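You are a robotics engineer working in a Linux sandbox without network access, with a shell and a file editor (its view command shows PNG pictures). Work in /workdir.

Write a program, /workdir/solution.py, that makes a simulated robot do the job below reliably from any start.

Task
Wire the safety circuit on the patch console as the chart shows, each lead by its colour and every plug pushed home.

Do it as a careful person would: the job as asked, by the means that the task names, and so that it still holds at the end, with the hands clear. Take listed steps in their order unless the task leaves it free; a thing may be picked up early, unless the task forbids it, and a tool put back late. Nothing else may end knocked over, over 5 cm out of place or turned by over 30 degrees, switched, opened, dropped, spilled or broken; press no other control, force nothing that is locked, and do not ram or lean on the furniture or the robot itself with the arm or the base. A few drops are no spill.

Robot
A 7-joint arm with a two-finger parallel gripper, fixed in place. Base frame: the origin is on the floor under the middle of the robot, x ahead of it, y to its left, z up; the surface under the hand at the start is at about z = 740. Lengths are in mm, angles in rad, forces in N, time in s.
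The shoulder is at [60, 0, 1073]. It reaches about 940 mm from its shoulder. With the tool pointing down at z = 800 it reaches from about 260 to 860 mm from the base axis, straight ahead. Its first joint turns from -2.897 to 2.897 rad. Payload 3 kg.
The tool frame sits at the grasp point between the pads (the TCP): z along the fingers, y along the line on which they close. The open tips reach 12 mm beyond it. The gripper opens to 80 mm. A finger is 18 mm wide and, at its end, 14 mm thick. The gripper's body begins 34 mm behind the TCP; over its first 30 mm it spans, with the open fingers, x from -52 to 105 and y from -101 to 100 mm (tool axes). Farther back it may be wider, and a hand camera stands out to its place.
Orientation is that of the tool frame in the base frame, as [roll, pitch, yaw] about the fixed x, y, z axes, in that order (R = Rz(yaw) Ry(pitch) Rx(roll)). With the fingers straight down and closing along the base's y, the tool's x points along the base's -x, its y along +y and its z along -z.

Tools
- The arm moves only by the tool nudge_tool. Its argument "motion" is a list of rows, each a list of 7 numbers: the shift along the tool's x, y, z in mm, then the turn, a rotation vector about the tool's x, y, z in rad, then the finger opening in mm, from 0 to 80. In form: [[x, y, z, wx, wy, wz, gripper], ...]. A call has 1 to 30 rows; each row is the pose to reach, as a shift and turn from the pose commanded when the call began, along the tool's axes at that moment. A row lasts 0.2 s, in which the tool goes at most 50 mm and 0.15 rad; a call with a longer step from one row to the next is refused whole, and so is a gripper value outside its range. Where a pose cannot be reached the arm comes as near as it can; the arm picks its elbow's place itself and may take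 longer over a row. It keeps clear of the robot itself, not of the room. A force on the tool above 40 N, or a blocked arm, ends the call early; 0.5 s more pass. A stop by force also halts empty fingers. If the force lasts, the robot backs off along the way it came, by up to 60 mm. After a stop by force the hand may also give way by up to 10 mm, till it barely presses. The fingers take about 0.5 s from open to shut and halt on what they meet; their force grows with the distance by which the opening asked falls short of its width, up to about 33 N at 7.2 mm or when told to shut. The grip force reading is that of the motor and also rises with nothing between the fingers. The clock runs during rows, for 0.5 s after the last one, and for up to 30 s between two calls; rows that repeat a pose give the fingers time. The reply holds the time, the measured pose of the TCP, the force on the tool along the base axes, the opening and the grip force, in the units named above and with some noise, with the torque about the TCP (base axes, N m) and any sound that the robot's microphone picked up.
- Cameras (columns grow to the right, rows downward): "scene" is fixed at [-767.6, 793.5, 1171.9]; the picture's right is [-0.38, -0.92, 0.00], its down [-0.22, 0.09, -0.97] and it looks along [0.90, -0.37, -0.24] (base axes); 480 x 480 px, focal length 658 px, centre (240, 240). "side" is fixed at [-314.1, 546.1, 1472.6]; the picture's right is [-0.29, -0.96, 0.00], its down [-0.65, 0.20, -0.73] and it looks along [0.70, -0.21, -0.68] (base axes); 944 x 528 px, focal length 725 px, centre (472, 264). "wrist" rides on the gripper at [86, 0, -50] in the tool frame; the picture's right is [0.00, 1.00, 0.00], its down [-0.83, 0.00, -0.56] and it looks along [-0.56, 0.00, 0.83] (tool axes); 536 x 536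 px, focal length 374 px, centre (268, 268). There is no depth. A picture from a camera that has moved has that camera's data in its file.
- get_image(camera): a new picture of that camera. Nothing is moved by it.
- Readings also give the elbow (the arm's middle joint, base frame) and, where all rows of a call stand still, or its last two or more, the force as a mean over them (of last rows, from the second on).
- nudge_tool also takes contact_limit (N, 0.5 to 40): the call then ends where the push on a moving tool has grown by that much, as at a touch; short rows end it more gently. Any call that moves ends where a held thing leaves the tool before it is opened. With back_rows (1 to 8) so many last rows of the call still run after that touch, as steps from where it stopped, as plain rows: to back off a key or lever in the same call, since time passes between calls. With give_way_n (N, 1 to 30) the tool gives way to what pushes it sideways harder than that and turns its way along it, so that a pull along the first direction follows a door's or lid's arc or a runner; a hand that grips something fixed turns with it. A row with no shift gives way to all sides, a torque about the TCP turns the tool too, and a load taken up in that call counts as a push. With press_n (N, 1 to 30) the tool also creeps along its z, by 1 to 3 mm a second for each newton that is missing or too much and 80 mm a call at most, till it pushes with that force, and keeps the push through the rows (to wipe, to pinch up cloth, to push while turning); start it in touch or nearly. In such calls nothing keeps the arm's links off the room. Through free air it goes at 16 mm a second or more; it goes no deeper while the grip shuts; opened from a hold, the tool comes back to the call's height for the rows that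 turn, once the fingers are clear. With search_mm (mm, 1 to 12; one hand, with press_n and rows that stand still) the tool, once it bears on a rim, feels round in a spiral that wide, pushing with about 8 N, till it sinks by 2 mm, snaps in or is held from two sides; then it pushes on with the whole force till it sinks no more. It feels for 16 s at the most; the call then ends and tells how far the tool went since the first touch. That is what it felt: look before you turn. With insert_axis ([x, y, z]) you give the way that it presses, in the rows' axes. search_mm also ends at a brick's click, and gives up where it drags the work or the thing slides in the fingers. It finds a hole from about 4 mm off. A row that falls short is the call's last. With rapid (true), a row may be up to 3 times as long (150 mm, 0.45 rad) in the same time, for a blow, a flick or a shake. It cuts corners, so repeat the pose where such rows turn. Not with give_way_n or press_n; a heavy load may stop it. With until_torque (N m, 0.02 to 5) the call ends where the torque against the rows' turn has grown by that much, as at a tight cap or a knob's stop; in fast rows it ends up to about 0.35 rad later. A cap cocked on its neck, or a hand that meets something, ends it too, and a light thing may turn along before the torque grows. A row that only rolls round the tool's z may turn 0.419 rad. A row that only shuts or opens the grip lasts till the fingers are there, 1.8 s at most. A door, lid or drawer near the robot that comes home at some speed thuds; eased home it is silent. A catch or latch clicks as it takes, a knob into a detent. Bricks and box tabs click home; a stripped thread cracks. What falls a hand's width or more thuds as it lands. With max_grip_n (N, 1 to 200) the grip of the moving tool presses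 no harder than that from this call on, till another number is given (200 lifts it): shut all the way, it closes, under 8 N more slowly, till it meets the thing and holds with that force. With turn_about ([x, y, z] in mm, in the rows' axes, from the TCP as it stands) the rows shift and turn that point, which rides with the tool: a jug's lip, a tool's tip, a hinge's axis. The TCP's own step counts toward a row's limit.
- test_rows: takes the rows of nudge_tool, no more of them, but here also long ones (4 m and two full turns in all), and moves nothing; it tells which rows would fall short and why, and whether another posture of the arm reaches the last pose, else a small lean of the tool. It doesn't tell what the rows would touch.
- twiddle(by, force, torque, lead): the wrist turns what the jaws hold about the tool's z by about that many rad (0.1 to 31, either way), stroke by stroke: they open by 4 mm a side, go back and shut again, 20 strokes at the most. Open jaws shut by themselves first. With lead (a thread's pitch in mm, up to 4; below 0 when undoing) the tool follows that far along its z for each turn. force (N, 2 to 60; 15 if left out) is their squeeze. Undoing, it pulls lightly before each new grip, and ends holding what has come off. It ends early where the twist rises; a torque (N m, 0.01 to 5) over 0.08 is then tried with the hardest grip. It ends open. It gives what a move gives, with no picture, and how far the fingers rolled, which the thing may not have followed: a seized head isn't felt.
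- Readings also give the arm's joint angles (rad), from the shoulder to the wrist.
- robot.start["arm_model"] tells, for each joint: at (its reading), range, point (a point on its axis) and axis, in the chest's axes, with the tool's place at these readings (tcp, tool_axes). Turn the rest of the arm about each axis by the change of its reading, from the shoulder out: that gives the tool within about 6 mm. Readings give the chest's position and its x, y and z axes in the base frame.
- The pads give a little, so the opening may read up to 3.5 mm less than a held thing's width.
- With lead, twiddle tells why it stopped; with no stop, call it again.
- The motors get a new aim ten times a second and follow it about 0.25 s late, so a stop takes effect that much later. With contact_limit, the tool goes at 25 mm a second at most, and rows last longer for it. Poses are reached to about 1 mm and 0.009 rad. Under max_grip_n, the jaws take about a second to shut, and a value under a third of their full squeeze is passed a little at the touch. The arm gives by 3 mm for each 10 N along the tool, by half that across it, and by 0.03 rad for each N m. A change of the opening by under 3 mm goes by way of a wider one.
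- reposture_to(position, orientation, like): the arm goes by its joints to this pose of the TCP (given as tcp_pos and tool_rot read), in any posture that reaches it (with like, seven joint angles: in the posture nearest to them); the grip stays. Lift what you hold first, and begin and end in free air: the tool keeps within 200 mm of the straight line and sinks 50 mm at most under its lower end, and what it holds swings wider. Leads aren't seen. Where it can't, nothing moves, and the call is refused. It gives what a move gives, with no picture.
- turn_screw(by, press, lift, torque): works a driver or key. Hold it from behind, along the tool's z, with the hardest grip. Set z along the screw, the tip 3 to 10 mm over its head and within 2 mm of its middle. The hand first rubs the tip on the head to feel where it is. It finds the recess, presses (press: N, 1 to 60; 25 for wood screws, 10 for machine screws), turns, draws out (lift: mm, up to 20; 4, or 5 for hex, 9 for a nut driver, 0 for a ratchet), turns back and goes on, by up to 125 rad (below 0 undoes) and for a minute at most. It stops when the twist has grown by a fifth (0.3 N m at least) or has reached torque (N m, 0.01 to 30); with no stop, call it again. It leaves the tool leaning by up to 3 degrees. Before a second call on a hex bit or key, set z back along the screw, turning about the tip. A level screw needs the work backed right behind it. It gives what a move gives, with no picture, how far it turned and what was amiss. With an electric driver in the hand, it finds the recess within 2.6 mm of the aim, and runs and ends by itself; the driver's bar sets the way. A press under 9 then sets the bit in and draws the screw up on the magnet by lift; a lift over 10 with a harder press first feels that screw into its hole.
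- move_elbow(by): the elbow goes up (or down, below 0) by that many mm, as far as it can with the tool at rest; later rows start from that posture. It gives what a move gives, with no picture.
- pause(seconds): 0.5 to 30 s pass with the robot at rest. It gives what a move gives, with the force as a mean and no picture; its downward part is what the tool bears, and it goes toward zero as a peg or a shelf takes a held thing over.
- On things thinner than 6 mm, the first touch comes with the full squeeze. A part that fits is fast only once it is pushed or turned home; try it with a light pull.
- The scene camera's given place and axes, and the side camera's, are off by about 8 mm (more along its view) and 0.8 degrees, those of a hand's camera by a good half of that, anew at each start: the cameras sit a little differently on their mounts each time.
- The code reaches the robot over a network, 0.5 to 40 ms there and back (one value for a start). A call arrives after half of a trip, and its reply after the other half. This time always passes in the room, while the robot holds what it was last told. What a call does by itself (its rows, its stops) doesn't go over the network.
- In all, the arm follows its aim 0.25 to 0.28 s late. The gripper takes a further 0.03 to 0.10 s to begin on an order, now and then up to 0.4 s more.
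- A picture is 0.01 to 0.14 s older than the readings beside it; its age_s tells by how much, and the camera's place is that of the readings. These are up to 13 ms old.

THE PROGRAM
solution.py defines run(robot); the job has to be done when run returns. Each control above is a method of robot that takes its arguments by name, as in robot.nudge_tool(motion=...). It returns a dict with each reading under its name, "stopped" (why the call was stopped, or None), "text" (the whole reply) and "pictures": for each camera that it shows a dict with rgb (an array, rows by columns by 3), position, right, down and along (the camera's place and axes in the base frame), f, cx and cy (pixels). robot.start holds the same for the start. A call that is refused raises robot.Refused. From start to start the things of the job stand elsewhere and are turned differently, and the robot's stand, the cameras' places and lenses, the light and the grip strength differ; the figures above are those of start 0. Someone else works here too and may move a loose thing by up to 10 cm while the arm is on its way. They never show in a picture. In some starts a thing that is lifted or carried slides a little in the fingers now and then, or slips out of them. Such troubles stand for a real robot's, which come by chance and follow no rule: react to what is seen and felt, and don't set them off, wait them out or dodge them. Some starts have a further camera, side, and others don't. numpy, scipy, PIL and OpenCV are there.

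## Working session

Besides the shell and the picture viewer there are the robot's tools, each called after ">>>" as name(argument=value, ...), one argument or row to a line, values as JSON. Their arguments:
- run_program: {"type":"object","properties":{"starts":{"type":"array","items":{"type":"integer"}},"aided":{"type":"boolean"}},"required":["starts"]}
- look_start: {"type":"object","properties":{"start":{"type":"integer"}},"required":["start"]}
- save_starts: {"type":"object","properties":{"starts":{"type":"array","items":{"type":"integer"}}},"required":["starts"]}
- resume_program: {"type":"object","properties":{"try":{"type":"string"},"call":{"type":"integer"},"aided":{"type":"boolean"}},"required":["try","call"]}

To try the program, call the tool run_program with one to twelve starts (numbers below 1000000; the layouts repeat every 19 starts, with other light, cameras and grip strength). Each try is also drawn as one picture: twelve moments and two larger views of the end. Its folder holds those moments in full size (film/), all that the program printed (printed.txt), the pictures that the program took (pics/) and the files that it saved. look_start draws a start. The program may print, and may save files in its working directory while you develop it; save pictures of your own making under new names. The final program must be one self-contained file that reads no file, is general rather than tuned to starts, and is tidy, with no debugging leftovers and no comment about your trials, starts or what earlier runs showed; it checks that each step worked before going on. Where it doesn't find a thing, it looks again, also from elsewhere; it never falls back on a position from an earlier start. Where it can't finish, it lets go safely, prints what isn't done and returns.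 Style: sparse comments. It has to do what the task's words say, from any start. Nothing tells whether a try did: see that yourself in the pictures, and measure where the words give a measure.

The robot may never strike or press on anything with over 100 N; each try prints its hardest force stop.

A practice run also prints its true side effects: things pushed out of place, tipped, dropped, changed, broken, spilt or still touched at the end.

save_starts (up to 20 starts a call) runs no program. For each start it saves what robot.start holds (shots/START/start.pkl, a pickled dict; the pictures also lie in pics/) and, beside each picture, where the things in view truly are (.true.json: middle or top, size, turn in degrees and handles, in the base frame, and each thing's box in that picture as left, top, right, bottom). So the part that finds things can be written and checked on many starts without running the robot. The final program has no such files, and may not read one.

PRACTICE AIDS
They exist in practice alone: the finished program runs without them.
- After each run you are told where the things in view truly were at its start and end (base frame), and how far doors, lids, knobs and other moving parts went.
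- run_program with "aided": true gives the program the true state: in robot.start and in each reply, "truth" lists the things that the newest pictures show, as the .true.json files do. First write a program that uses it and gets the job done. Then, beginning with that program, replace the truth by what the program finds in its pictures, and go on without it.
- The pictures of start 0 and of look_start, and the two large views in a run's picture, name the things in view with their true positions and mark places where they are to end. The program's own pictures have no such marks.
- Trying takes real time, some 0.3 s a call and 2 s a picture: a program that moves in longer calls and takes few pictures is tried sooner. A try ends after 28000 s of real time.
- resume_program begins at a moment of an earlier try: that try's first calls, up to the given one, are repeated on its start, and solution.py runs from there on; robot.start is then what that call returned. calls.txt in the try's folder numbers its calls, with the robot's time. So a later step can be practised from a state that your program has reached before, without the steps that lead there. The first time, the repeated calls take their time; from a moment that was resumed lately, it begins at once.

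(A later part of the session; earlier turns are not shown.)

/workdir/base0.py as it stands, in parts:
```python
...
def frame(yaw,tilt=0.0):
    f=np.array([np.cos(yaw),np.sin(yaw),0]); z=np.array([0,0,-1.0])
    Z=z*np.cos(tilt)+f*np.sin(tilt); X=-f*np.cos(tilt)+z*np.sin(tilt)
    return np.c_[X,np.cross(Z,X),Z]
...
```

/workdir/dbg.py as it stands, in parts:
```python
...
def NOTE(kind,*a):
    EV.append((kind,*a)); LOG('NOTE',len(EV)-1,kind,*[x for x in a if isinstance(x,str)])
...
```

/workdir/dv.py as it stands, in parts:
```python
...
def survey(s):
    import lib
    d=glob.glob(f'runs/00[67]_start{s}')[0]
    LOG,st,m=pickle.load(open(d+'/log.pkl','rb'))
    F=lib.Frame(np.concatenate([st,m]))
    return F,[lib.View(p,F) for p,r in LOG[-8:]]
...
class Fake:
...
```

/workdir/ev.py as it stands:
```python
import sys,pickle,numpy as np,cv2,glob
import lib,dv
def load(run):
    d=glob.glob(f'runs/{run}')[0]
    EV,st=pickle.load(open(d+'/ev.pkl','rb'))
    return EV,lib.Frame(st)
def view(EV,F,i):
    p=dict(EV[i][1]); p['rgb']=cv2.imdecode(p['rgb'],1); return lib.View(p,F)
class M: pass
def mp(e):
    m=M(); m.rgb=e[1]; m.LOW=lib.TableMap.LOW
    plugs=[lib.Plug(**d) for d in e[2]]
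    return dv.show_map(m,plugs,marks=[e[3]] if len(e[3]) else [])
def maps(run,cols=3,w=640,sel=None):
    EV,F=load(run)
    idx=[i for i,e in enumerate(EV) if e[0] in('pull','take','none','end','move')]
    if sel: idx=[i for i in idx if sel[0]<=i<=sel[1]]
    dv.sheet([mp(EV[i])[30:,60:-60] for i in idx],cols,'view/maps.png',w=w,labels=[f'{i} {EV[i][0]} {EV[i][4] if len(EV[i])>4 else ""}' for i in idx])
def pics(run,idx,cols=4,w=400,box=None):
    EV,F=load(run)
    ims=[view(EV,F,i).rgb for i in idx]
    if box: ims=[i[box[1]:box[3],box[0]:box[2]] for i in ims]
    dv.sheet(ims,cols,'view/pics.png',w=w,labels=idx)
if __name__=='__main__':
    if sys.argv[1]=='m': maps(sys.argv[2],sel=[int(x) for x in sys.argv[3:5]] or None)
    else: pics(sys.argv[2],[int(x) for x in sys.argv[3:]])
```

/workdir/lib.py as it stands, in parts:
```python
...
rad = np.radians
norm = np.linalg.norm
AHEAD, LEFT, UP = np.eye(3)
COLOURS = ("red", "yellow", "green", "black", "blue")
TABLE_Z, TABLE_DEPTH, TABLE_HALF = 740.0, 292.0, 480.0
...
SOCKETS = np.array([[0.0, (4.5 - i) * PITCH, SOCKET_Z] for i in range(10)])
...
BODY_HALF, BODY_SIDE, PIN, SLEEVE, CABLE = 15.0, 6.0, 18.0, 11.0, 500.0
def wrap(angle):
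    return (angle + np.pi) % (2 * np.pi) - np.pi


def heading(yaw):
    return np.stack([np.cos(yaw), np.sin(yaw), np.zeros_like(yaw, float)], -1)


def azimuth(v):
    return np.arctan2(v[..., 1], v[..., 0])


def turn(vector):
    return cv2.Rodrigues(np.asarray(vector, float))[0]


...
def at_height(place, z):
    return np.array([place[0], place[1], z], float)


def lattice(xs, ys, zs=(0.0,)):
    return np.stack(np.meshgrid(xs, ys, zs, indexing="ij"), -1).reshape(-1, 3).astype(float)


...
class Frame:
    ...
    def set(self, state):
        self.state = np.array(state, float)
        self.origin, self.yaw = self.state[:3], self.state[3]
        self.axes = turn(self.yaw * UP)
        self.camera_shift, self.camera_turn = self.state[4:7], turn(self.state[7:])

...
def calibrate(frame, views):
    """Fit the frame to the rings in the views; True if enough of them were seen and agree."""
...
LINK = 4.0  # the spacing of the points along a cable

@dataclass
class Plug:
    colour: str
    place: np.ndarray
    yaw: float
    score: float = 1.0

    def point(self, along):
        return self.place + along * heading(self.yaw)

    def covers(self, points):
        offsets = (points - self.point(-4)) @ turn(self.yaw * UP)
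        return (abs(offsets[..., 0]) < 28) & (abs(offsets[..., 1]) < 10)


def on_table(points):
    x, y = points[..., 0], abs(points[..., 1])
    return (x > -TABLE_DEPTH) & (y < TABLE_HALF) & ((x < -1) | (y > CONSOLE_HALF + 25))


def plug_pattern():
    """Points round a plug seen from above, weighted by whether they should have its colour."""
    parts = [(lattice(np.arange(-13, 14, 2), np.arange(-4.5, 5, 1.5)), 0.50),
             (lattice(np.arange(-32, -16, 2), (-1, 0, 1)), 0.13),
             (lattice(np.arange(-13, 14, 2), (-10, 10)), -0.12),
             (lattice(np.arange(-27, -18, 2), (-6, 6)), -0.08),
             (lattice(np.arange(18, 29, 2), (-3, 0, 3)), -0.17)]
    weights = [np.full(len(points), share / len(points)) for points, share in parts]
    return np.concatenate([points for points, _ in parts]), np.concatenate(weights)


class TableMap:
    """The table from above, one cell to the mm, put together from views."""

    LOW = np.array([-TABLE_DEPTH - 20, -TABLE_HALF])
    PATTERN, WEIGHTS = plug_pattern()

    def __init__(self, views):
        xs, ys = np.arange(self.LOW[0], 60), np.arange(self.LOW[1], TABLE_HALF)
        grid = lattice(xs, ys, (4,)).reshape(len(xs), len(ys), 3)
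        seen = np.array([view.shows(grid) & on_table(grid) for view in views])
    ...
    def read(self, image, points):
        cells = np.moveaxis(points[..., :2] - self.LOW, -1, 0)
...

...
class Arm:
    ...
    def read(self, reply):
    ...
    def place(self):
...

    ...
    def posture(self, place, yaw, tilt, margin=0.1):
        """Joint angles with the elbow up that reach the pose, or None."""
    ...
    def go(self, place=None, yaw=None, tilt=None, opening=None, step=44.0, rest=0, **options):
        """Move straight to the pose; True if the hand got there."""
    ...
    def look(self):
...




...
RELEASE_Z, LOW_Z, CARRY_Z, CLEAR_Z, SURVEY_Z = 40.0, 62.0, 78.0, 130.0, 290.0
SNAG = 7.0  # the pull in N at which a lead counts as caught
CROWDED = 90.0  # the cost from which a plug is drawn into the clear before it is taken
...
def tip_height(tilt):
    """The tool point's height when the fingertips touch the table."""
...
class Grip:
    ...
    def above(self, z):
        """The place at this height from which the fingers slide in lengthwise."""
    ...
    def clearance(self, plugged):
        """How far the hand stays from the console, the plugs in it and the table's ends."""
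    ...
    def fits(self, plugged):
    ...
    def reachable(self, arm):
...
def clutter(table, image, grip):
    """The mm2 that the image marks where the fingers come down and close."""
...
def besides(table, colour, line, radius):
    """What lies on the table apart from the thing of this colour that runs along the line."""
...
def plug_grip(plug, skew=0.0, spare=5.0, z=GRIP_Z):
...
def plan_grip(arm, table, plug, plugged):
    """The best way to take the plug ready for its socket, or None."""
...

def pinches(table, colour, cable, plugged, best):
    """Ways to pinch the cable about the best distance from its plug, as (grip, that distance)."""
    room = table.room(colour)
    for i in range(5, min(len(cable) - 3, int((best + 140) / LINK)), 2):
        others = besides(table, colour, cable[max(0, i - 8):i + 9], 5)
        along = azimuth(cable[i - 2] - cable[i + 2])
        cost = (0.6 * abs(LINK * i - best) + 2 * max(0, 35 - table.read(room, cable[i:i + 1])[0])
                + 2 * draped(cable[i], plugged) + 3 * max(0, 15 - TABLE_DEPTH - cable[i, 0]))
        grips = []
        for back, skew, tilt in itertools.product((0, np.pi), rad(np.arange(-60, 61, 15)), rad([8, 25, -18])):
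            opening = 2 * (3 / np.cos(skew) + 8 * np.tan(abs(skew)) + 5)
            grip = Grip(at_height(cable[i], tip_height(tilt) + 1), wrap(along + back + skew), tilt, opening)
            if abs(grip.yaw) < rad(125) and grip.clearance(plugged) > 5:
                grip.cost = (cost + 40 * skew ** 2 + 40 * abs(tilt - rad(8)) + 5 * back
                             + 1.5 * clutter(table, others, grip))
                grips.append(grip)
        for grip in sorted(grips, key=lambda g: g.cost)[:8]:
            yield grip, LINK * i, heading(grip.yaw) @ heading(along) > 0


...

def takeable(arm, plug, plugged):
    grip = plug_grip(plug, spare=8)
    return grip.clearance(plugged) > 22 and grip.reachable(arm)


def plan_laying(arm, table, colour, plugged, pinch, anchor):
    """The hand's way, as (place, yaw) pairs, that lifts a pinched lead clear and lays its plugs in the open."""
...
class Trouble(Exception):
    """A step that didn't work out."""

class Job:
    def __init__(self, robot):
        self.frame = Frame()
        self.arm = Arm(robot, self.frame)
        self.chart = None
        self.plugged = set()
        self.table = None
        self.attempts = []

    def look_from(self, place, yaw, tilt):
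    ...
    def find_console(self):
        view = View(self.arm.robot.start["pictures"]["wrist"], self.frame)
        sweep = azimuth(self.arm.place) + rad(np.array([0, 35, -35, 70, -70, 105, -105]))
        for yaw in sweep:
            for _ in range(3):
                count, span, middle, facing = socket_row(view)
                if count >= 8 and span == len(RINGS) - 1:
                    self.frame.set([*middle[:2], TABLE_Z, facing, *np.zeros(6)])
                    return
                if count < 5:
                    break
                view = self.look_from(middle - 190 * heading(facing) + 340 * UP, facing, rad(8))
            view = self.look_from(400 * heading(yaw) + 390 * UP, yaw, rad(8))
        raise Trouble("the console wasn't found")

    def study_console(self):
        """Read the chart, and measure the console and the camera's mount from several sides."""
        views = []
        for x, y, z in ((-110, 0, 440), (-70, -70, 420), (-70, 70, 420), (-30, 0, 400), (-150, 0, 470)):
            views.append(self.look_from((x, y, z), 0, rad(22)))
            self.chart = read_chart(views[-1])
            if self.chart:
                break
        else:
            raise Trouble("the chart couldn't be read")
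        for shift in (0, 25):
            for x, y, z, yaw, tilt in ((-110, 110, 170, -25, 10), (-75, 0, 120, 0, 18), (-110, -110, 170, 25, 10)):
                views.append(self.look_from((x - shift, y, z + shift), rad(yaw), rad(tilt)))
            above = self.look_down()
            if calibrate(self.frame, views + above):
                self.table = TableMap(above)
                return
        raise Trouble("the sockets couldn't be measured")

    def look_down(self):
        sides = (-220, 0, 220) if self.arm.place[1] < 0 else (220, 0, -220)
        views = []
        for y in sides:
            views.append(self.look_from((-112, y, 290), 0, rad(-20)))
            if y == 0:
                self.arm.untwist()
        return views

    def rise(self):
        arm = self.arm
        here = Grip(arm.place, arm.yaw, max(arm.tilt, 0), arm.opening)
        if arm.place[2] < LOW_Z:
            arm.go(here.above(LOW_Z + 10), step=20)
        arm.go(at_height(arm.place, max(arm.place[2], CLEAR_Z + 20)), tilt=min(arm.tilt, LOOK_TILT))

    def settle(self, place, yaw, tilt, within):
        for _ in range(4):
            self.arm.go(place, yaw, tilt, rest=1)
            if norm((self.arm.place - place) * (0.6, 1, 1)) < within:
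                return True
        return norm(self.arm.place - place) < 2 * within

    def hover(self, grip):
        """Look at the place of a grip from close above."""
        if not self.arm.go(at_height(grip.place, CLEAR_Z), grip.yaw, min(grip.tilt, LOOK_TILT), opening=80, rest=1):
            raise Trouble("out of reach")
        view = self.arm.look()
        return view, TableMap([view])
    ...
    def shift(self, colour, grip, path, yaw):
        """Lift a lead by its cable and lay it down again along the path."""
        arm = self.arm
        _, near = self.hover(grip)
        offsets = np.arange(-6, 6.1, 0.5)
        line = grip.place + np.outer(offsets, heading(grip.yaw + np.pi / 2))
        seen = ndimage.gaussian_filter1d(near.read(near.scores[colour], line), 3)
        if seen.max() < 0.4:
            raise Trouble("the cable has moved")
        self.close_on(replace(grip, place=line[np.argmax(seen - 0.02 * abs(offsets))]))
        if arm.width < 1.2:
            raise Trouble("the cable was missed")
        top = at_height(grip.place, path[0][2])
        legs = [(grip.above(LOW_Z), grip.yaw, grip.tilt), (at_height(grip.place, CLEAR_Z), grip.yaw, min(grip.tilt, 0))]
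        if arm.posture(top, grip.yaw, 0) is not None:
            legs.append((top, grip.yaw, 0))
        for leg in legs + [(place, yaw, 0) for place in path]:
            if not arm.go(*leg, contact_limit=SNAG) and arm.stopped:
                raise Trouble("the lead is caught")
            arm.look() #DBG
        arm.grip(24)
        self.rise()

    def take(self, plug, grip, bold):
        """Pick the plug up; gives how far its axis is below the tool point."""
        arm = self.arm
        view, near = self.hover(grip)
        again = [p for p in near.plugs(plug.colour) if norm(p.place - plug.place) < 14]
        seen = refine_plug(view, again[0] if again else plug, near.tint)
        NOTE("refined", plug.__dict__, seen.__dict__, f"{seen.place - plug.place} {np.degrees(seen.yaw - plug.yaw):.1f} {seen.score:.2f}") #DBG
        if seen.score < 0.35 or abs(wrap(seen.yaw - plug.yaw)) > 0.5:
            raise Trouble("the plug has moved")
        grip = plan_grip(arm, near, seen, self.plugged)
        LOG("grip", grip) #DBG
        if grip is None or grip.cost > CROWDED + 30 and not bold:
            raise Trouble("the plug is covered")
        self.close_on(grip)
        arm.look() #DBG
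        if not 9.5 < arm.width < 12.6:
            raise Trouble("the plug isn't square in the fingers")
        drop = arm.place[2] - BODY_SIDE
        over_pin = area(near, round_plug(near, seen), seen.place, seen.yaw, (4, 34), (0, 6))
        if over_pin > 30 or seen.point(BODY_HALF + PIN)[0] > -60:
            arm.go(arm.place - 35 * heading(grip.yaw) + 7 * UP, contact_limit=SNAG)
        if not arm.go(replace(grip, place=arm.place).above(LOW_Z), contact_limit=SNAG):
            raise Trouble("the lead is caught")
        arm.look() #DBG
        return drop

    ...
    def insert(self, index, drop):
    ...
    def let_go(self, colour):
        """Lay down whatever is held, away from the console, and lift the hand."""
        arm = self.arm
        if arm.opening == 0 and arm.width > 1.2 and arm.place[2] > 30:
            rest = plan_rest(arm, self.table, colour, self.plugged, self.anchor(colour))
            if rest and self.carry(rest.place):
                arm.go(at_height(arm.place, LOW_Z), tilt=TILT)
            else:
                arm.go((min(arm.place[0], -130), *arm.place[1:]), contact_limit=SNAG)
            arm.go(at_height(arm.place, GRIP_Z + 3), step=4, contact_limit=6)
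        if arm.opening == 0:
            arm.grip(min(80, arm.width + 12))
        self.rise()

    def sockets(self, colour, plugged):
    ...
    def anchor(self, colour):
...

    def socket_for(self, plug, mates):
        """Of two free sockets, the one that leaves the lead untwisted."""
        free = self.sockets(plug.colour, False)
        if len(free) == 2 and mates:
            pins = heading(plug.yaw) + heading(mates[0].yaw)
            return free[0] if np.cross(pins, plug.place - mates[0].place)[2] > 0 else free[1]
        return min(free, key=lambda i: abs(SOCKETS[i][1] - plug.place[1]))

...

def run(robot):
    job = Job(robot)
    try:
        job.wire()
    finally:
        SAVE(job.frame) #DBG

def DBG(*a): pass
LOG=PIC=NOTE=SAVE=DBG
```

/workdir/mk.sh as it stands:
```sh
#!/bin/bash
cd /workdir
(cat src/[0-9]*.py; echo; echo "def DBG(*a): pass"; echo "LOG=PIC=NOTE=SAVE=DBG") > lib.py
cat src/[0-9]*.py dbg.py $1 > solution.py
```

View /workdir/view/maps.png

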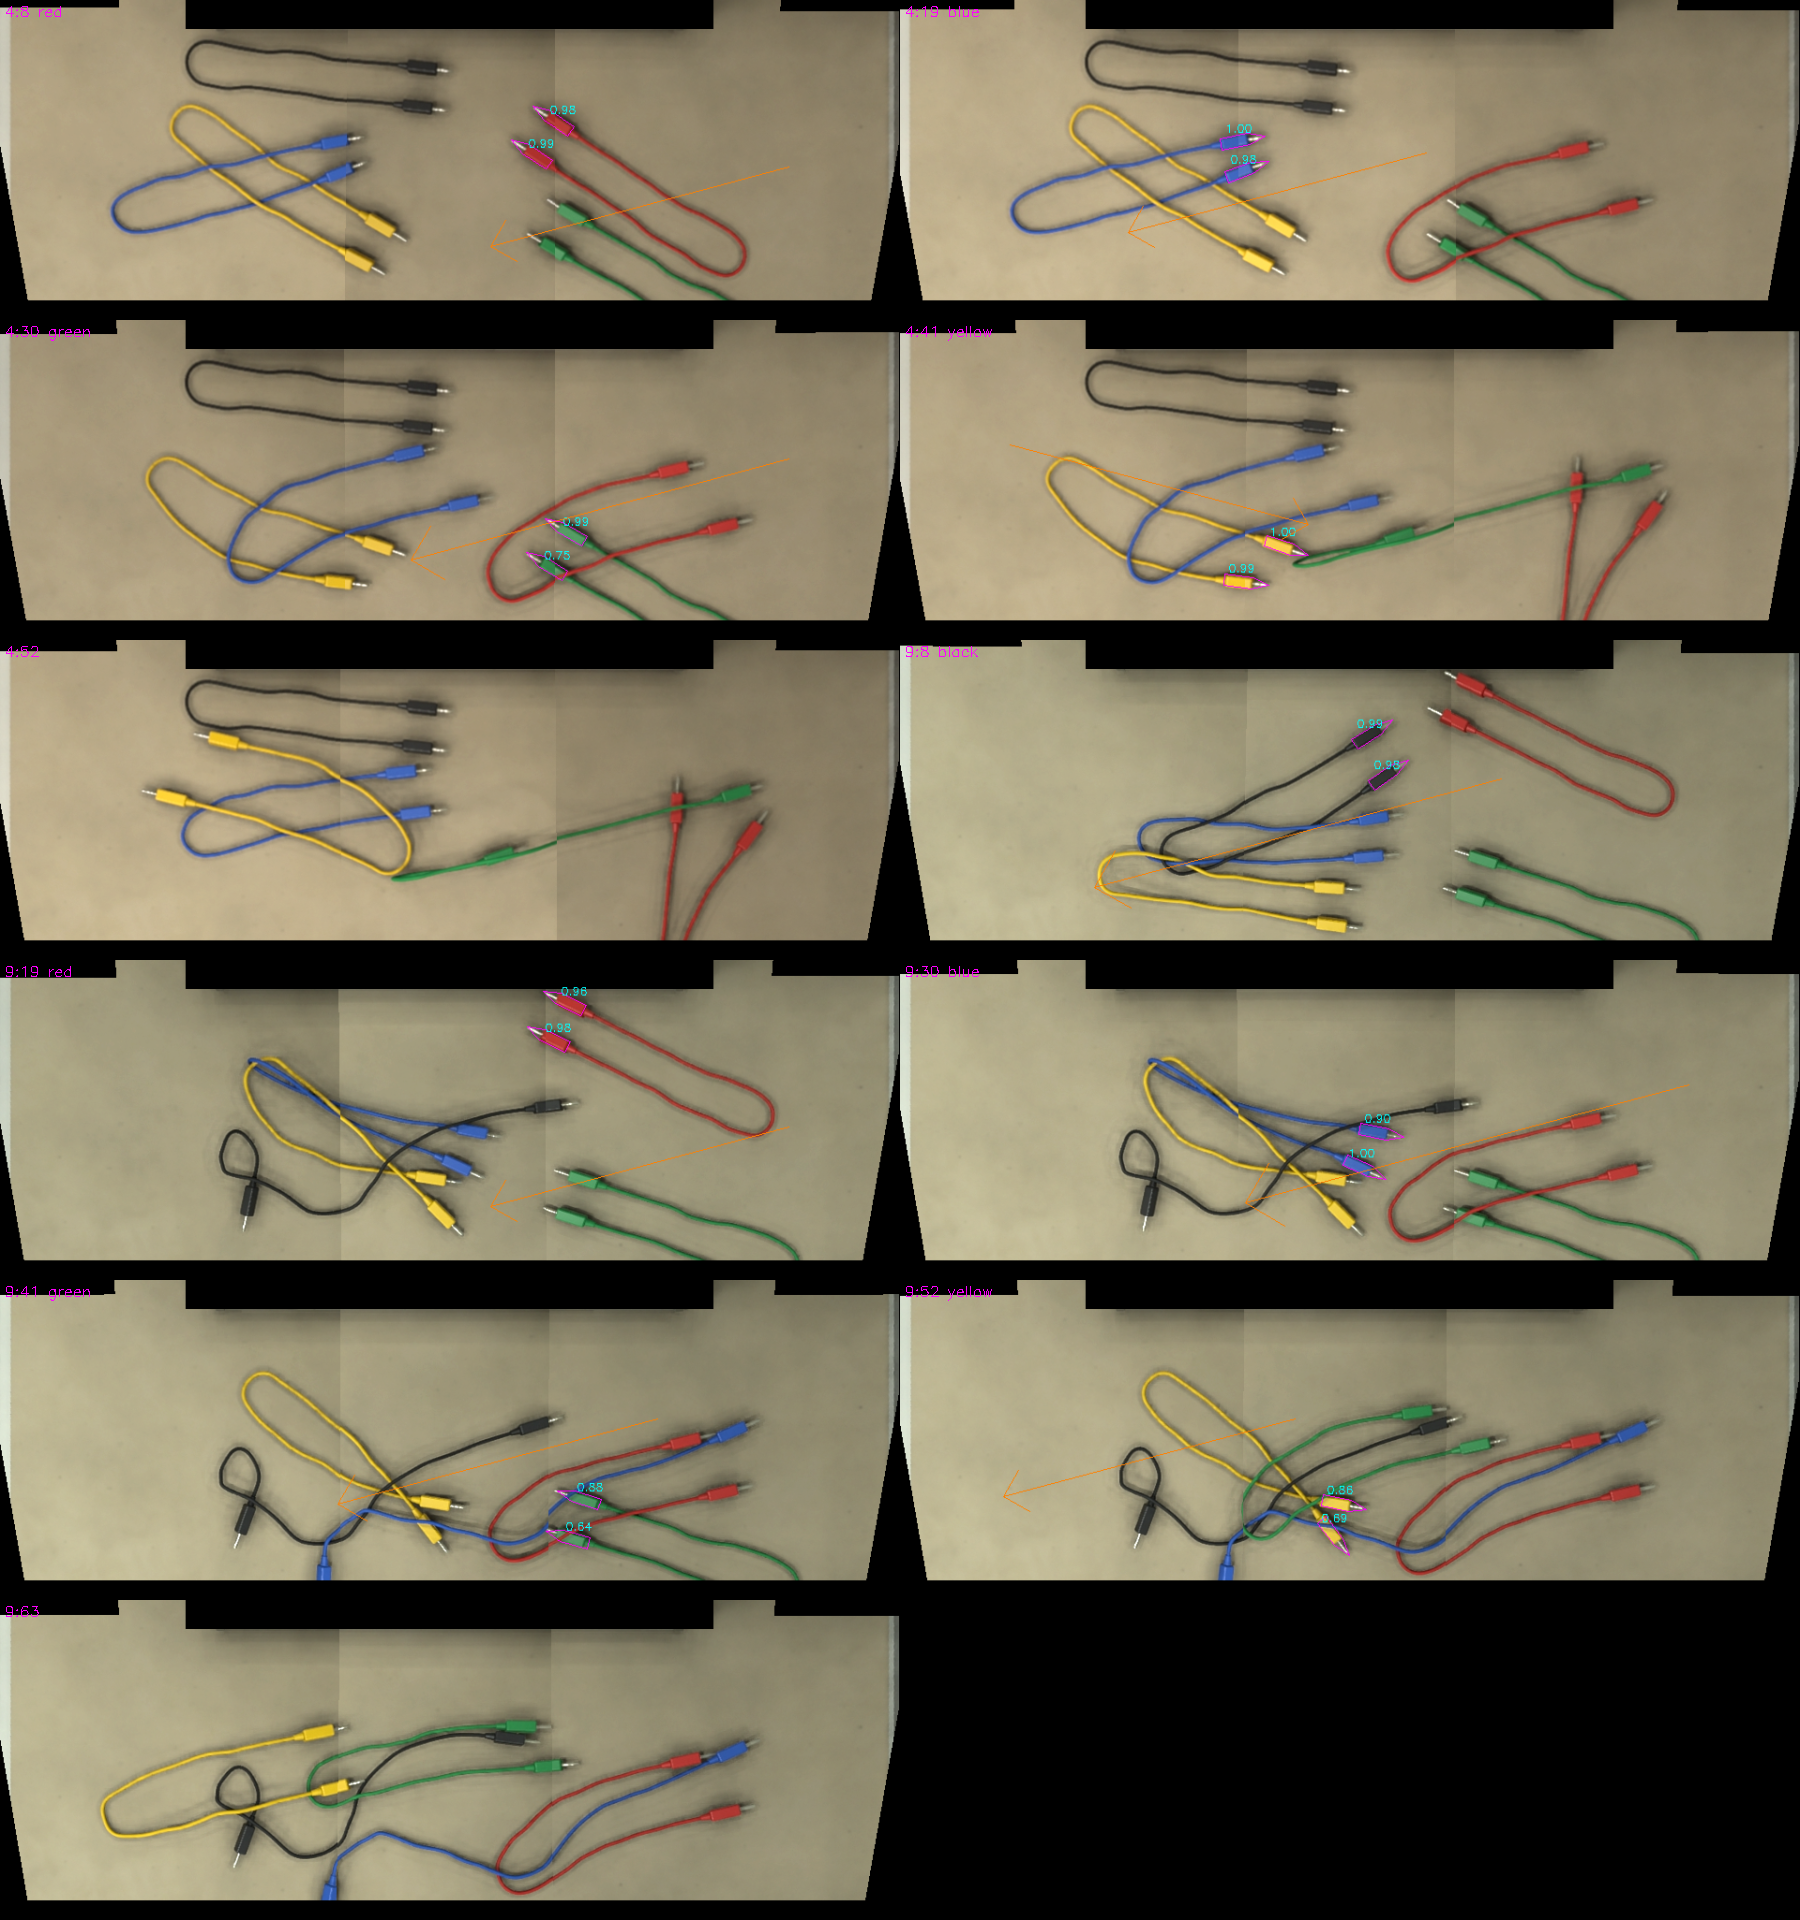

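```bash
cd /workdir; python - <<'E'
s=open('src/50_plan.py').read()
i=s.index('def pinches'); head=s[:i]
new='''@dataclass
class Lead:
    """What the table shows of a lead: its loose plugs, their cables, and the socket it is in, if any."""
    colour: str
    plugs: list
    cables: list
    anchor: np.ndarray | None

    def middle(self):
        cable = max(self.cables, key=len)
        return cable[min(len(cable) - 1, int(CABLE / 2 / LINK))]


@dataclass
class Pinch:
    grip: Grip
    length: float  # from the fingers to a loose plug
    ahead: bool  # whether that plug is on the far side of the hand


def draped(places, plugged):
    """How far the places are inside the strips over which the cables come down from their sockets."""
    gaps = abs(places[..., 1, None] - SOCKETS[list(plugged), 1]).min(-1, initial=np.inf)
    return np.clip(np.minimum(places[..., 0] + 140, 50 - gaps), 0, None)


def pinches(table, lead, plugged):
    """Ways to pinch a free lead near its middle, or a lead with one end in near its other end."""
    room = table.room(lead.colour)
    best, near, far = (CABLE / 2, 70, 430) if lead.anchor is None else (60, 20, 260)
    for cable in lead.cables:
        for i in range(int(near / LINK), min(len(cable) - 3, int(far / LINK)), 2):
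            others = besides(table, lead.colour, cable[max(0, i - 8):i + 9], 5)
            along = azimuth(cable[i - 2] - cable[i + 2])
            cost = ((LINK * i - best) ** 2 / 120 + 2 * max(0, 35 - table.read(room, cable[i:i + 1])[0])
                    + 2 * draped(cable[i], plugged) + 3 * max(0, 15 - TABLE_DEPTH - cable[i, 0]))
            grips = []
            for back, skew, tilt in itertools.product((0, np.pi), rad(np.arange(-60, 61, 15)), rad([8, 25, -18])):
                opening = 2 * (3 / np.cos(skew) + 8 * np.tan(abs(skew)) + 5)
                grip = Grip(at_height(cable[i], tip_height(tilt) + 1), wrap(along + back + skew), tilt, opening)
                if abs(grip.yaw) < rad(125) and grip.clearance(plugged) > 5:
                    grip.cost = (cost + 40 * skew ** 2 + 40 * abs(tilt - rad(8)) + 5 * back
                                 + 1.5 * clutter(table, others, grip))
                    grips.append(grip)
            for grip in sorted(grips, key=lambda g: g.cost)[:8]:
                yield Pinch(grip, LINK * i, heading(grip.yaw) @ heading(along) > 0)


def resting_places(table, colour, plugged, yaw, offsets):
    """Where plugs with this yaw and these offsets can be laid down, as (cost, plugs)."""
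    room = table.room(colour)
    spots = lattice(np.arange(-250, -40, 15), np.arange(-400, 401, 20))[:, None] + offsets @ turn(yaw * UP).T
    clear = np.min([table.read(room, spots + along * heading(yaw)) for along in (-25, 0, 25)], 0)
    costs = (np.maximum(0, 45 - clear) ** 2 / 20 + 2 * draped(spots, plugged)
             + 2 * np.maximum(0, 70 - TABLE_DEPTH - spots[..., 0]) + np.maximum(0, abs(spots[..., 1]) - 340))
    return [(cost, [Plug(colour, at_height(spot, BODY_SIDE), yaw) for spot in row])
            for cost, row in zip(costs.sum(1), spots)]


def takeable(arm, plug, plugged):
    grip = plug_grip(plug, spare=8)
    return grip.clearance(plugged) > 14 and grip.reachable(arm)


def plan_laying(arm, table, lead, plugged, pinch):
    """The hand's way and yaw that let a pinched lead hang, and then lay its plugs down in the open."""
    free = lead.anchor is None
    long = max(pinch.length, CABLE - pinch.length) if free else pinch.length
    hang = long + SLEEVE + 2 * BODY_HALF + PIN
    options = []
    for yaw in rad(np.arange(-105, 106, 15)):
        if free:
            # The two ends hang side by side, one before and one behind the fingers.
            hand_yaw = yaw - np.copysign(np.pi / 2, yaw)
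            side = -np.copysign(30, yaw) * (1 if pinch.ahead == (pinch.length == long) else -1)
            offsets = np.array([[0, side, 0], [CABLE - 2 * long, -side, 0]])
        else:
            hand_yaw, offsets = yaw + np.pi * (not pinch.ahead), np.zeros((1, 3))
        options += [(cost + 8 * abs(yaw), plugs, plugs[0].place - turn(yaw * UP) @ offsets[0], hand_yaw)
                    for cost, plugs in resting_places(table, lead.colour, plugged, yaw, offsets)]
    for cost, plugs, centre, yaw in sorted(options, key=lambda option: option[0])[:5000]:
        pin = heading(plugs[0].yaw)
        landing = centre + (BODY_HALF + PIN + 15) * pin
        path = np.array([at_height(landing, max(CLEAR_Z, hang + 45)), at_height(landing, hang - 5),
                         at_height(landing - (hang - 15) * pin, RELEASE_Z)])
        if (path[-1, 0] > 55 - TABLE_DEPTH and min(Grip(p, yaw, 0, 24).clearance(plugged) for p in path) > 10
                and (free or norm(path - lead.anchor + 40 * AHEAD, axis=1).max() < CABLE - long - 40)
                and min(plug_grip(plug, spare=8).clearance(plugged) for plug in plugs) > 14
                and all(arm.posture(place, yaw, 0) is not None for place in path)
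                and all(plug_grip(plug).reachable(arm) for plug in plugs)):
            LOG("laying", round(cost), plugs, np.degrees(yaw)) #DBG
            return path, yaw
    return None


def plan_shift(arm, table, lead, plugged, tried):
    """Where to pinch a lead and how to lay it down again, so that its plugs can be taken."""
    options = sorted(pinches(table, lead, plugged), key=lambda pinch: pinch.grip.cost + 120 * tried(pinch.grip.place))
    options = (pinch for pinch in options[:300] if pinch.grip.fits(plugged) and pinch.grip.reachable(arm))
    for pinch in itertools.islice(options, 6):
        laying = plan_laying(arm, table, lead, plugged, pinch)
        if laying:
            LOG("pinch", pinch) #DBG
            return pinch.grip, *laying
    return None


def plan_rest(arm, table, colour, plugged, anchor):
    """A clear place near the hand to lay down the plug that it holds."""
    options = [(cost + 0.12 * norm(plug.place - arm.place), plug_grip(plug))
               for cost, (plug,) in resting_places(table, colour, plugged, 0.0, np.zeros((1, 3)))
               if anchor is None or norm(plug.place - anchor) < CABLE - 90]
    options.sort(key=lambda option: option[0])
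    return next((grip for _, grip in options[:80] if grip.clearance(plugged) > 20 and grip.reachable(arm)), None)
'''
new=new.replace('''def takeable(arm, plug, plugged):
    grip = plug_grip(plug, spare=8)
    return grip.clearance(plugged) > 14 and grip.reachable(arm)


''','')
open('src/50_plan.py','w').write(head+new)

s=open('src/60_job.py').read()
a=s.index('    def rise(self'); b=s.index('    def settle(self')
s=s[:a]+'''    def rise(self):
        """Lift the empty hand high, and shake off a cable that has hooked itself on a finger."""
        arm = self.arm
        for dodge in (0, 1, -1, 2, -2):
            low, yaw = Grip(arm.place, arm.yaw, max(arm.tilt, 0), arm.opening).above(LOW_Z + 10), arm.yaw
            if arm.place[2] < LOW_Z:
                arm.go(low, contact_limit=SNAG)
            arm.go(at_height(arm.place, max(arm.place[2], SURVEY_Z - 40)), tilt=min(arm.tilt, 0), contact_limit=SNAG)
            if not arm.stopped:
                return
            NOTE("hooked") #DBG
            arm.look() #DBG
            slack = arm.place + 30 * arm.force / max(norm(arm.force), 1)
            arm.go(at_height(slack, max(slack[2], min(arm.place[2], CLEAR_Z))), opening=80, contact_limit=SNAG)
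            if arm.place[2] > CLEAR_Z - 5:
                arm.go(yaw=yaw + 0.8 * dodge, contact_limit=SNAG)
        raise Stuck("a cable is hooked on the hand")

'''+s[b:]
s=s.replace('''class Job:
''','''class Stuck(Exception):
    """Something that ends the job."""


class Job:
''')
for t in ("the console wasn't found","the chart couldn't be read","the sockets couldn't be measured"):
    s=s.replace(f'raise Trouble("{t}")',f'raise Stuck("{t}")')
s=s.replace("(-112, y, 290)","(-112, y, SURVEY_Z)")
a=s.index('        top = at_height(grip.place, path[0][2])'); b=s.index('    def take(self')
s=s[:a]+'''        top = at_height(grip.place, path[0][2])
        legs = [(grip.above(LOW_Z), grip.yaw, grip.tilt), (at_height(top, CLEAR_Z), grip.yaw, min(grip.tilt, 0))]
        if arm.posture(top, grip.yaw, 0) is not None:
            legs.append((top, grip.yaw, 0))
        legs += [(place, yaw, 0) for place in path]
        for k, leg in enumerate(legs):
            arm.go(*leg, contact_limit=SNAG)
            if k in (0, len(legs) - 3): arm.look() #DBG
            if arm.width < 1.2:
                raise Trouble("the cable has slipped out")
            if arm.stopped and k < len(legs) - 1:
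                for back in legs[:k][::-1]:
                    arm.go(*back, contact_limit=SNAG)
                arm.grip(16)
                raise Trouble("the lead is caught")
        arm.grip(16)
        self.rise()

'''+s[b:]
s=s.replace('''        if arm.opening == 0 and arm.width > 1.2 and arm.place[2] > 30:''','''        if arm.opening == 0 and arm.width > 1.2 and arm.place[2] > 30:''')
a=s.index('    def socket_for(self'); b=s.index('def run(robot)')
s=s[:a]+'''    def lead(self, colour):
        plugs = self.table.plugs(colour)[:len(self.sockets(colour, False))]
        return Lead(colour, plugs, [self.table.cable(plug) for plug in plugs], self.anchor(colour))

    def over(self, lead):
        return set().union(*map(self.table.lying_on, lead.plugs, lead.cables)) - {lead.colour}

    def socket_for(self, lead, plug):
        """Of two free sockets, the one that least disturbs the rest of the lead."""
        free = self.sockets(lead.colour, False)
        mate = next((other for other in lead.plugs if other is not plug), None)
        if mate is None:
            return min(free, key=lambda i: abs(SOCKETS[i][1] - plug.place[1]))
        leftward = np.cross(heading(plug.yaw) + heading(mate.yaw), plug.place - mate.place)[2] > 0

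        def disturbance(i):
            end = SOCKETS[i] - 45 * AHEAD
            return (max(0, norm(end - lead.middle()) - 200) + 2 * max(0, norm(end - mate.place) - 280)
                    + 40 * (leftward != (i == free[0])))

        return min(free, key=disturbance)

    def tried(self, colour, place):
        return sum(c == colour and norm((p - place)[:2]) < 12 for c, _, p in self.attempts)

    def count(self, colour, kind=None):
        return sum(c == colour and kind in (None, k) for c, k, _ in self.attempts)

    def turn_of(self, lead):
        """A lead that is begun is finished first; then come those on top and those near the console."""
        if not lead.plugs:
            return np.inf
        middle = lead.middle()
        begun = lead.anchor is not None or any(c == lead.colour for c, _, _ in self.attempts[-1:])
        return (150 * sum(bool(self.sockets(c, False)) for c in self.over(lead)) - 1000 * begun
                - 0.4 * max(plug.place[0] for plug in lead.plugs) - 0.3 * middle[0] + 0.3 * min(abs(middle[1]), 300)
                + 600 * max(0, self.count(lead.colour) - 6))

    def lies_well(self, lead, ready):
        """Whether one plug of a free lead can go in without spoiling the other's place."""
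        lowest = min(point[0] for cable in lead.cables for point in cable)
        return (len(ready) == 2 and not self.over(lead) and lowest > 6 - TABLE_DEPTH
                and min(plug.place[0] for plug in lead.plugs) > 35 - TABLE_DEPTH)

    def choose(self):
        """The next thing to do, as a colour and a function."""
        table, arm = self.table, self.arm
        leads = sorted((self.lead(c) for c in COLOURS if self.sockets(c, False)), key=self.turn_of)
        every = [p.__dict__ for lead in leads for p in lead.plugs] #DBG
        LOG("order", [(l.colour, np.round(self.turn_of(l)), self.over(l)) for l in leads]) #DBG
        for lead in leads:
            colour = lead.colour
            grips = [(grip.cost + CROWDED * self.tried(colour, grip.place), plug, grip) for plug in lead.plugs
                     for grip in [plan_grip(arm, table, plug, self.plugged)] if grip]
            ready = [option for option in grips if option[0] < CROWDED]
            LOG("ready", colour, [(round(c), p.place[:2].round().tolist(), round(p.score, 2)) for c, p, g in grips]) #DBG
            shifts = self.count(colour, "shift")
            untidy = lead.anchor is None and lead.plugs and shifts < 2 and not self.lies_well(lead, ready)
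            if untidy or not ready and (shifts < 5 or not grips):
                plan = plan_shift(arm, table, lead, self.plugged, partial(self.tried, colour))
                if plan:
                    self.attempts.append((colour, "shift", plan[0].place))
                    NOTE("move", table.rgb, every, [plan[0].place, plan[1][0], plan[1][-1]], colour) #DBG
                    return colour, lambda: self.shift(colour, *plan)
            if grips:
                _, plug, grip = min(ready or grips, key=lambda option: option[0] - 0.5 * option[1].place[0])
                index = self.socket_for(lead, plug)
                self.attempts.append((colour, "take", grip.place))
                NOTE("take", table.rgb, every, [grip.place, SOCKETS[index]], colour) #DBG
                return colour, lambda: self.insert(index, self.take(plug, grip, not ready))
        NOTE("none", table.rgb, every, []) #DBG
        return None, None

    def wire(self):
        self.find_console()
        self.study_console()
        troubles = 0 #DBG
        for _ in range(40):
            colour, action = self.choose()
            if not action:
                break
            try:
                action()
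            except Trouble as trouble:
                print(colour, trouble) #DBG
                NOTE("trouble", str(trouble)) #DBG
                troubles += 1 #DBG
                self.let_go(colour)
            self.table = TableMap(self.look_down())
            if len(self.plugged) == len(SOCKETS) or troubles > 6:
                break
        NOTE("end", self.table.rgb, [], []) #DBG
        for y in (120, -120): self.look_from((-30, y, 180), 0, rad(-20)) #DBG
        print(len(self.plugged), "in;", _ + 1, "steps") #DBG


'''+s[b:]
open('src/60_job.py','w').write(s)
s=open('ev.py').read()
s=s.replace("marks=[e[3]] if len(e[3]) else [])","marks=list(zip(e[3],e[3][1:])))")
open('ev.py','w').write(s)
E
./mk.sh; python -V
cat > v14.py <<'E'
from dv import *
from lib import *
import time
np.set_printoptions(precision=0,suppress=True,linewidth=200)
for s in range(19):
    F,V=survey(s); calibrate(F,V[:7]); J=Job(Fake(s)); J.frame.set(F.state)
    J.chart=['yellow','green','red','blue','green','black','red','yellow','black','blue']
    J.table=M=TableMap(V[4:7]); out=[]
    leads=sorted(map(J.lead,COLOURS),key=J.turn_of); T=0
    for l in leads:
        t=time.time()
        r=plan_shift(J.arm,M,l,set(),lambda p:0); T=max(T,time.time()-t)
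        out.append(f"{l.colour}<{''.join(c[:3] for c in J.over(l))}:{round(r[0].cost) if r else None}")
    print(s,*out,f'{T:.1f}s')
E
python v14.py
```

```text
Python 3.13.15
0 red<:2 black<:2 blue<:0 green<:1 yellow<:43 0.9s
1 blue<:40 red<:0 green<:0 yellow<:0 black<blu:5 1.2s
2 red<:0 blue<:2 yellow<:1 green<:212 black<blu:0 1.1s
3 black<:0 red<:0 blue<:0 green<:0 yellow<:12 1.2s
4 black<:28 red<:2 green<:182 yellow<blu:0 blue<yel:0 1.2s
5 black<:2 red<:0 blue<:0 green<:0 yellow<:1 1.1s
6 blue<:13 red<:1 yellow<:0 green<:0 black<blu:43 1.0s
7 black<:0 yellow<:1 red<gre:10 blue<yel:38 green<red:0 1.1s
8 blue<:59 yellow<:0 black<blu:0 red<gre:0 green<red:0 1.1s
9 red<:0 green<:19 yellow<blu:0 black<yelblu:115 blue<blayel:26 1.1s
10 black<:0 red<:0 yellow<:0 green<:0 blue<bla:52 1.1s
11 black<:0 yellow<:46 red<:0 blue<:8 green<:None 1.4s
12 black<:0 red<:0 blue<:0 yellow<:98 green<red:43 0.9s
13 red<:4 black<:0 blue<:0 green<:32 yellow<blu:27 0.9s
14 black<:0 red<:27 blue<:0 yellow<:1 green<red:0 1.0s
15 black<:15 red<:0 green<:4 blue<yel:80 yellow<blu:76 0.9s
16 black<:27 yellow<:27 red<:0 green<:31 blue<yel:32 1.0s
17 black<:0 red<:0 green<:61 blue<yel:9 yellow<blu:0 1.1s
18 red<:0 green<:30 black<blu:8 blue<bla:8 yellow<blu:9 0.9s
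```

>>> run_program(
  starts=[13,1,0,11,9,4],
)

```text
start 13: the program ran to its end; ended at 928 s after 433 calls; force stops 0; side effects: none; picture: runs/011_start13/film.png
truly, at the start (base frame, mm): red lead middle [680.0, 376.0, 743.0]; red plug middle [562.0, 463.0, 746.0], turned 138.0 degrees; red plug middle [592.0, 493.0, 746.0], turned 139.0 degrees; yellow lead middle [364.0, 552.0, 743.0]; yellow plug middle [451.0, 434.0, 746.0], turned 171.0 degrees; yellow plug middle [481.0, 464.0, 746.0], turned 165.0 degrees; green lead middle [439.0, 271.0, 742.0]; green plug middle [353.0, 389.0, 746.0], turned 63.0 degrees; green plug middle [390.0, 408.0, 746.0], turned 67.0 degrees; black lead middle [353.0, 671.0, 743.0]; black plug middle [453.0, 564.0, 746.0], turned 135.0 degrees; black plug middle [479.0, 596.0, 746.0], turned 129.0 degrees; blue lead middle [269.0, 599.0, 743.0]; blue plug middle [376.0, 493.0, 746.0], turned 154.0 degrees; blue plug middle [397.0, 535.0, 746.0], turned -84.0 degrees
truly, at the end (base frame, mm): red lead middle [435.0, 489.0, 760.0]; red plug middle [456.0, 633.0, 782.0], turned -45.0 degrees; red plug middle [591.0, 497.0, 782.0], turned -129.0 degrees; yellow lead middle [437.0, 506.0, 775.0]; yellow plug middle [625.0, 463.0, 782.0], turned 110.0 degrees; yellow plug middle [388.0, 700.0, 782.0], turned 90.0 degrees; green lead middle [380.0, 511.0, 766.0]; green plug middle [422.0, 666.0, 782.0], turned -91.0 degrees; green plug middle [523.0, 565.0, 782.0], turned -26.0 degrees; black lead middle [510.0, 412.0, 764.0]; black plug middle [557.0, 531.0, 782.0], turned 131.0 degrees; black plug middle [659.0, 429.0, 782.0], turned -156.0 degrees; blue lead middle [517.0, 424.0, 770.0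]; blue plug middle [490.0, 598.0, 782.0], turned 132.0 degrees; blue plug middle [693.0, 395.0, 782.0], turned -77.0 degrees; wiring chart middle [707.0, 698.0, 908.0], turned -35.0 degrees
10 in; 15 steps

start 1: the program ran to its end; ended at 867 s after 437 calls; force stops 0; side effects: none; picture: runs/011_start1/film.png
truly, at the start (base frame, mm): red lead middle [665.0, 246.0, 743.0]; red plug middle [576.0, 361.0, 746.0], turned 122.0 degrees; red plug middle [612.0, 382.0, 746.0], turned 123.0 degrees; yellow lead middle [197.0, 565.0, 743.0]; yellow plug middle [247.0, 427.0, 746.0], turned 127.0 degrees; yellow plug middle [284.0, 447.0, 746.0], turned 129.0 degrees; green lead middle [522.0, 266.0, 743.0]; green plug middle [405.0, 354.0, 746.0], turned 130.0 degrees; green plug middle [434.0, 383.0, 746.0], turned 123.0 degrees; black lead middle [320.0, 672.0, 742.0]; black plug middle [393.0, 565.0, 746.0], turned 102.0 degrees; black plug middle [433.0, 575.0, 746.0], turned 16.0 degrees; blue lead middle [395.0, 577.0, 747.0]; blue plug middle [447.0, 446.0, 746.0], turned 89.0 degrees; blue plug middle [485.0, 462.0, 746.0], turned 52.0 degrees
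truly, at the end (base frame, mm): red lead middle [394.0, 434.0, 761.0]; red plug middle [556.0, 461.0, 782.0], turned -134.0 degrees; red plug middle [420.0, 597.0, 782.0], turned -114.0 degrees; yellow lead middle [404.0, 468.0, 772.0]; yellow plug middle [590.0, 427.0, 782.0], turned 64.0 degrees; yellow plug middle [353.0, 665.0, 782.0], turned 108.0 degrees; green lead middle [394.0, 475.0, 783.0]; green plug middle [386.0, 631.0, 782.0], turned 140.0 degrees; green plug middle [488.0, 529.0, 782.0], turned -50.0 degrees; black lead middle [502.0, 337.0, 776.0]; black plug middle [624.0, 393.0, 782.0], turned 159.0 degrees; black plug middle [522.0, 495.0, 782.0], turned -49.0 degrees; blue lead middle [465.0, 380.0, 759.0]; blue plug middle [454.0, 563.0, 782.0], turned -21.0 degrees; blue plug middle [658.0, 360.0, 782.0], turned 33.0 degrees; wiring chart middle [720.0, 610.0, 908.0], turned -44.0 degrees
10 in; 15 steps

start 0: the program ran to its end; ended at 1063 s after 503 calls; force stops 1, the hardest at 40 N; side effects: none; picture: runs/011_start0/film.png
truly, at the start (base frame, mm): red lead middle [548.0, 226.0, 743.0]; red plug middle [423.0, 293.0, 746.0], turned 150.0 degrees; red plug middle [444.0, 330.0, 746.0], turned 150.0 degrees; yellow lead middle [81.0, 339.0, 742.0]; yellow plug middle [198.0, 251.0, 746.0], turned -134.0 degrees; yellow plug middle [218.0, 288.0, 746.0], turned -145.0 degrees; green lead middle [456.0, 168.0, 743.0]; green plug middle [310.0, 170.0, 746.0], turned 166.0 degrees; green plug middle [316.0, 211.0, 746.0], turned 160.0 degrees; black lead middle [232.0, 490.0, 743.0]; black plug middle [338.0, 390.0, 746.0], turned 139.0 degrees; black plug middle [362.0, 424.0, 746.0], turned 132.0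 degrees; blue lead middle [145.0, 469.0, 743.0]; blue plug middle [234.0, 354.0, 746.0], turned 123.0 degrees; blue plug middle [263.0, 384.0, 746.0], turned 125.0 degrees; wiring chart middle [575.0, 619.0, 908.0], turned -50.0 degrees
truly, at the end (base frame, mm): red lead middle [303.0, 316.0, 757.0]; red plug middle [314.0, 491.0, 782.0], turned 91.0 degrees; red plug middle [450.0, 355.0, 782.0], turned 97.0 degrees; yellow lead middle [298.0, 368.0, 772.0]; yellow plug middle [246.0, 559.0, 782.0], turned -57.0 degrees; yellow plug middle [484.0, 321.0, 782.0], turned -93.0 degrees; green lead middle [232.0, 376.0, 761.0]; green plug middle [280.0, 525.0, 782.0], turned -32.0 degrees; green plug middle [382.0, 423.0, 782.0], turned 97.0 degrees; black lead middle [375.0, 248.0, 760.0]; black plug middle [416.0, 389.0, 782.0], turned 154.0 degrees; black plug middle [518.0, 287.0, 782.0], turned -95.0 degrees; blue lead middle [392.0, 290.0, 764.0]; blue plug middle [552.0, 254.0, 782.0], turned 136.0 degrees; blue plug middle [348.0, 457.0, 782.0], turned 108.0 degrees; wiring chart middle [575.0, 619.0, 908.0], turned -50.0 degrees
green the lead is caught
10 in; 17 steps

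start 11: the program ran to its end; ended at 905 s after 418 calls; force stops 0; side effects: none; picture: runs/011_start11/film.png
truly, at the start (base frame, mm): red lead middle [499.0, -178.0, 743.0]; red plug middle [479.0, -33.0, 746.0], turned 92.0 degrees; red plug middle [521.0, -34.0, 746.0], turned 93.0 degrees; yellow lead middle [505.0, 192.0, 743.0]; yellow plug middle [444.0, 59.0, 746.0], turned 82.0 degrees; yellow plug middle [484.0, 47.0, 746.0], turned 84.0 degrees; green lead middle [293.0, -81.0, 742.0]; green plug middle [317.0, 63.0, 746.0], turned -17.0 degrees; green plug middle [357.0, 50.0, 746.0], turned 2.0 degrees; black lead middle [536.0, 330.0, 743.0]; black plug middle [513.0, 192.0, 746.0], turned 46.0 degrees; black plug middle [554.0, 181.0, 746.0], turned 79.0 degrees; blue lead middle [353.0, 288.0, 743.0]; blue plug middle [420.0, 158.0, 746.0], turned 112.0 degrees; blue plug middle [454.0, 183.0, 746.0], turned 115.0 degrees
truly, at the end (base frame, mm): red lead middle [451.0, 132.0, 764.0]; red plug middle [569.0, 225.0, 782.0], turned -153.0 degrees; red plug middle [569.0, 33.0, 782.0], turned 116.0 degrees; yellow lead middle [460.0, 153.0, 760.0]; yellow plug middle [569.0, -15.0, 782.0], turned -117.0 degrees; yellow plug middle [569.0, 321.0, 782.0], turned 126.0 degrees; green lead middle [417.0, 33.0, 761.0]; green plug middle [256.0, 89.0, 713.0], turned -10.0 degrees; green plug middle [569.0, 129.0, 782.0], turned -107.0 degrees; black lead middle [457.0, 38.0, 758.0]; black plug middle [569.0, 81.0, 782.0], turned 169.0 degrees; black plug middle [569.0, -63.0, 782.0], turned -168.0 degrees; blue lead middle [475.0, 33.0, 769.0]; blue plug middle [569.0, 177.0, 782.0], turned -143.0 degrees; blue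 plug middle [569.0, -111.0, 782.0], turned 153.0 degrees; wiring chart middle [813.0, 202.0, 908.0], turned -76.0 degrees
9 in; 15 steps

start 9: the program ran to its end; ended at 938 s after 479 calls; force stops 0; side effects: none; picture: runs/011_start9/film.png
truly, at the start (base frame, mm): red lead middle [619.0, 204.0, 743.0]; red plug middle [552.0, 334.0, 746.0], turned 111.0 degrees; red plug middle [591.0, 347.0, 746.0], turned 112.0 degrees; yellow lead middle [236.0, 397.0, 749.0]; yellow plug middle [309.0, 267.0, 746.0], turned -158.0 degrees; yellow plug middle [335.0, 297.0, 746.0], turned 8.0 degrees; green lead middle [515.0, 68.0, 743.0]; green plug middle [431.0, 188.0, 746.0], turned 96.0 degrees; green plug middle [469.0, 207.0, 746.0], turned 94.0 degrees; black lead middle [329.0, 404.0, 745.0]; black plug middle [457.0, 342.0, 746.0], turned -105.0 degrees; black plug middle [477.0, 384.0, 746.0], turned -166.0 degrees; blue lead middle [298.0, 402.0, 744.0]; blue plug middle [388.0, 291.0, 746.0], turned 56.0 degrees; blue plug middle [420.0, 316.0, 746.0], turned -36.0 degrees; wiring chart middle [734.0, 586.0, 908.0], turned -50.0 degrees
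truly, at the end (base frame, mm): red lead middle [403.0, 379.0, 764.0]; red plug middle [420.0, 526.0, 782.0], turned 151.0 degrees; red plug middle [556.0, 391.0, 782.0], turned 143.0 degrees; yellow lead middle [400.0, 401.0, 780.0]; yellow plug middle [352.0, 594.0, 782.0], turned 149.0 degrees; yellow plug middle [590.0, 357.0, 782.0], turned -45.0 degrees; green lead middle [357.0, 418.0, 775.0]; green plug middle [488.0, 459.0, 782.0], turned 153.0 degrees; green plug middle [386.0, 560.0, 782.0], turned 139.0 degrees; black lead middle [329.0, 396.0, 765.0]; black plug middle [319.0, 372.0, 746.0], turned 152.0 degrees; black plug middle [522.0, 424.0, 782.0], turned 135.0 degrees; blue lead middle [476.0, 340.0, 776.0]; blue plug middle [658.0, 289.0, 782.0], turned 128.0 degrees; blue plug middle [454.0, 492.0, 782.0], turned 169.0 degrees; wiring chart middle [734.0, 586.0, 908.0], turned -50.0 degrees
yellow the cable has moved
yellow the cable was missed
yellow the plug isn't square in the fingers
black the cable was missed
black the cable has moved
black the lead is caught
9 in; 20 steps

start 4: the program ran to its end; ended at 760 s after 365 calls; force stops 0; side effects: none; picture: runs/011_start4/film.png
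truly, at the start (base frame, mm): red lead middle [425.0, 258.0, 743.0]; red plug middle [376.0, 395.0, 746.0], turned 104.0 degrees; red plug middle [417.0, 404.0, 746.0], turned 105.0 degrees; yellow lead middle [154.0, 591.0, 743.0]; yellow plug middle [166.0, 445.0, 746.0], turned -42.0 degrees; yellow plug middle [208.0, 455.0, 746.0], turned 134.0 degrees; green lead middle [375.0, 180.0, 741.0]; green plug middle [318.0, 314.0, 746.0], turned 14.0 degrees; green plug middle [359.0, 325.0, 746.0], turned 27.0 degrees; black lead middle [253.0, 644.0, 743.0]; black plug middle [326.0, 517.0, 746.0], turned 122.0 degrees; black plug middle [359.0, 543.0, 746.0], turned 115.0 degrees; blue lead middle [103.0, 613.0, 744.0]; blue plug middle [219.0, 528.0, 746.0], turned 131.0 degrees; blue plug middle [238.0, 554.0, 746.0], turned -35.0 degrees; wiring chart middle [637.0, 671.0, 908.0], turned -45.0 degrees
truly, at the end (base frame, mm): red lead middle [289.0, 467.0, 759.0]; red plug middle [314.0, 632.0, 782.0], turned 71.0 degrees; red plug middle [450.0, 497.0, 782.0], turned 108.0 degrees; yellow lead middle [298.0, 510.0, 776.0]; yellow plug middle [246.0, 700.0, 782.0], turned -117.0 degrees; yellow plug middle [484.0, 463.0, 782.0], turned 133.0 degrees; green lead middle [271.0, 521.0, 762.0]; green plug middle [280.0, 666.0, 782.0], turned 106.0 degrees; green plug middle [382.0, 565.0, 782.0], turned 168.0 degrees; black lead middle [253.0, 644.0, 743.0]; black plug middle [326.0, 517.0, 746.0], turned 48.0 degrees; black plug middle [359.0, 543.0, 746.0], turned 115.0 degrees; blue lead middle [383.0, 433.0, 769.0]; blue plug middle [348.0, 599.0, 782.0], turned 122.0 degrees; blue plug middle [552.0, 395.0, 782.0], turned -55.0 degrees; wiring chart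 middle [637.0, 671.0, 908.0], turned -45.0 degrees
yellow the way down is blocked
8 in; 14 steps
```

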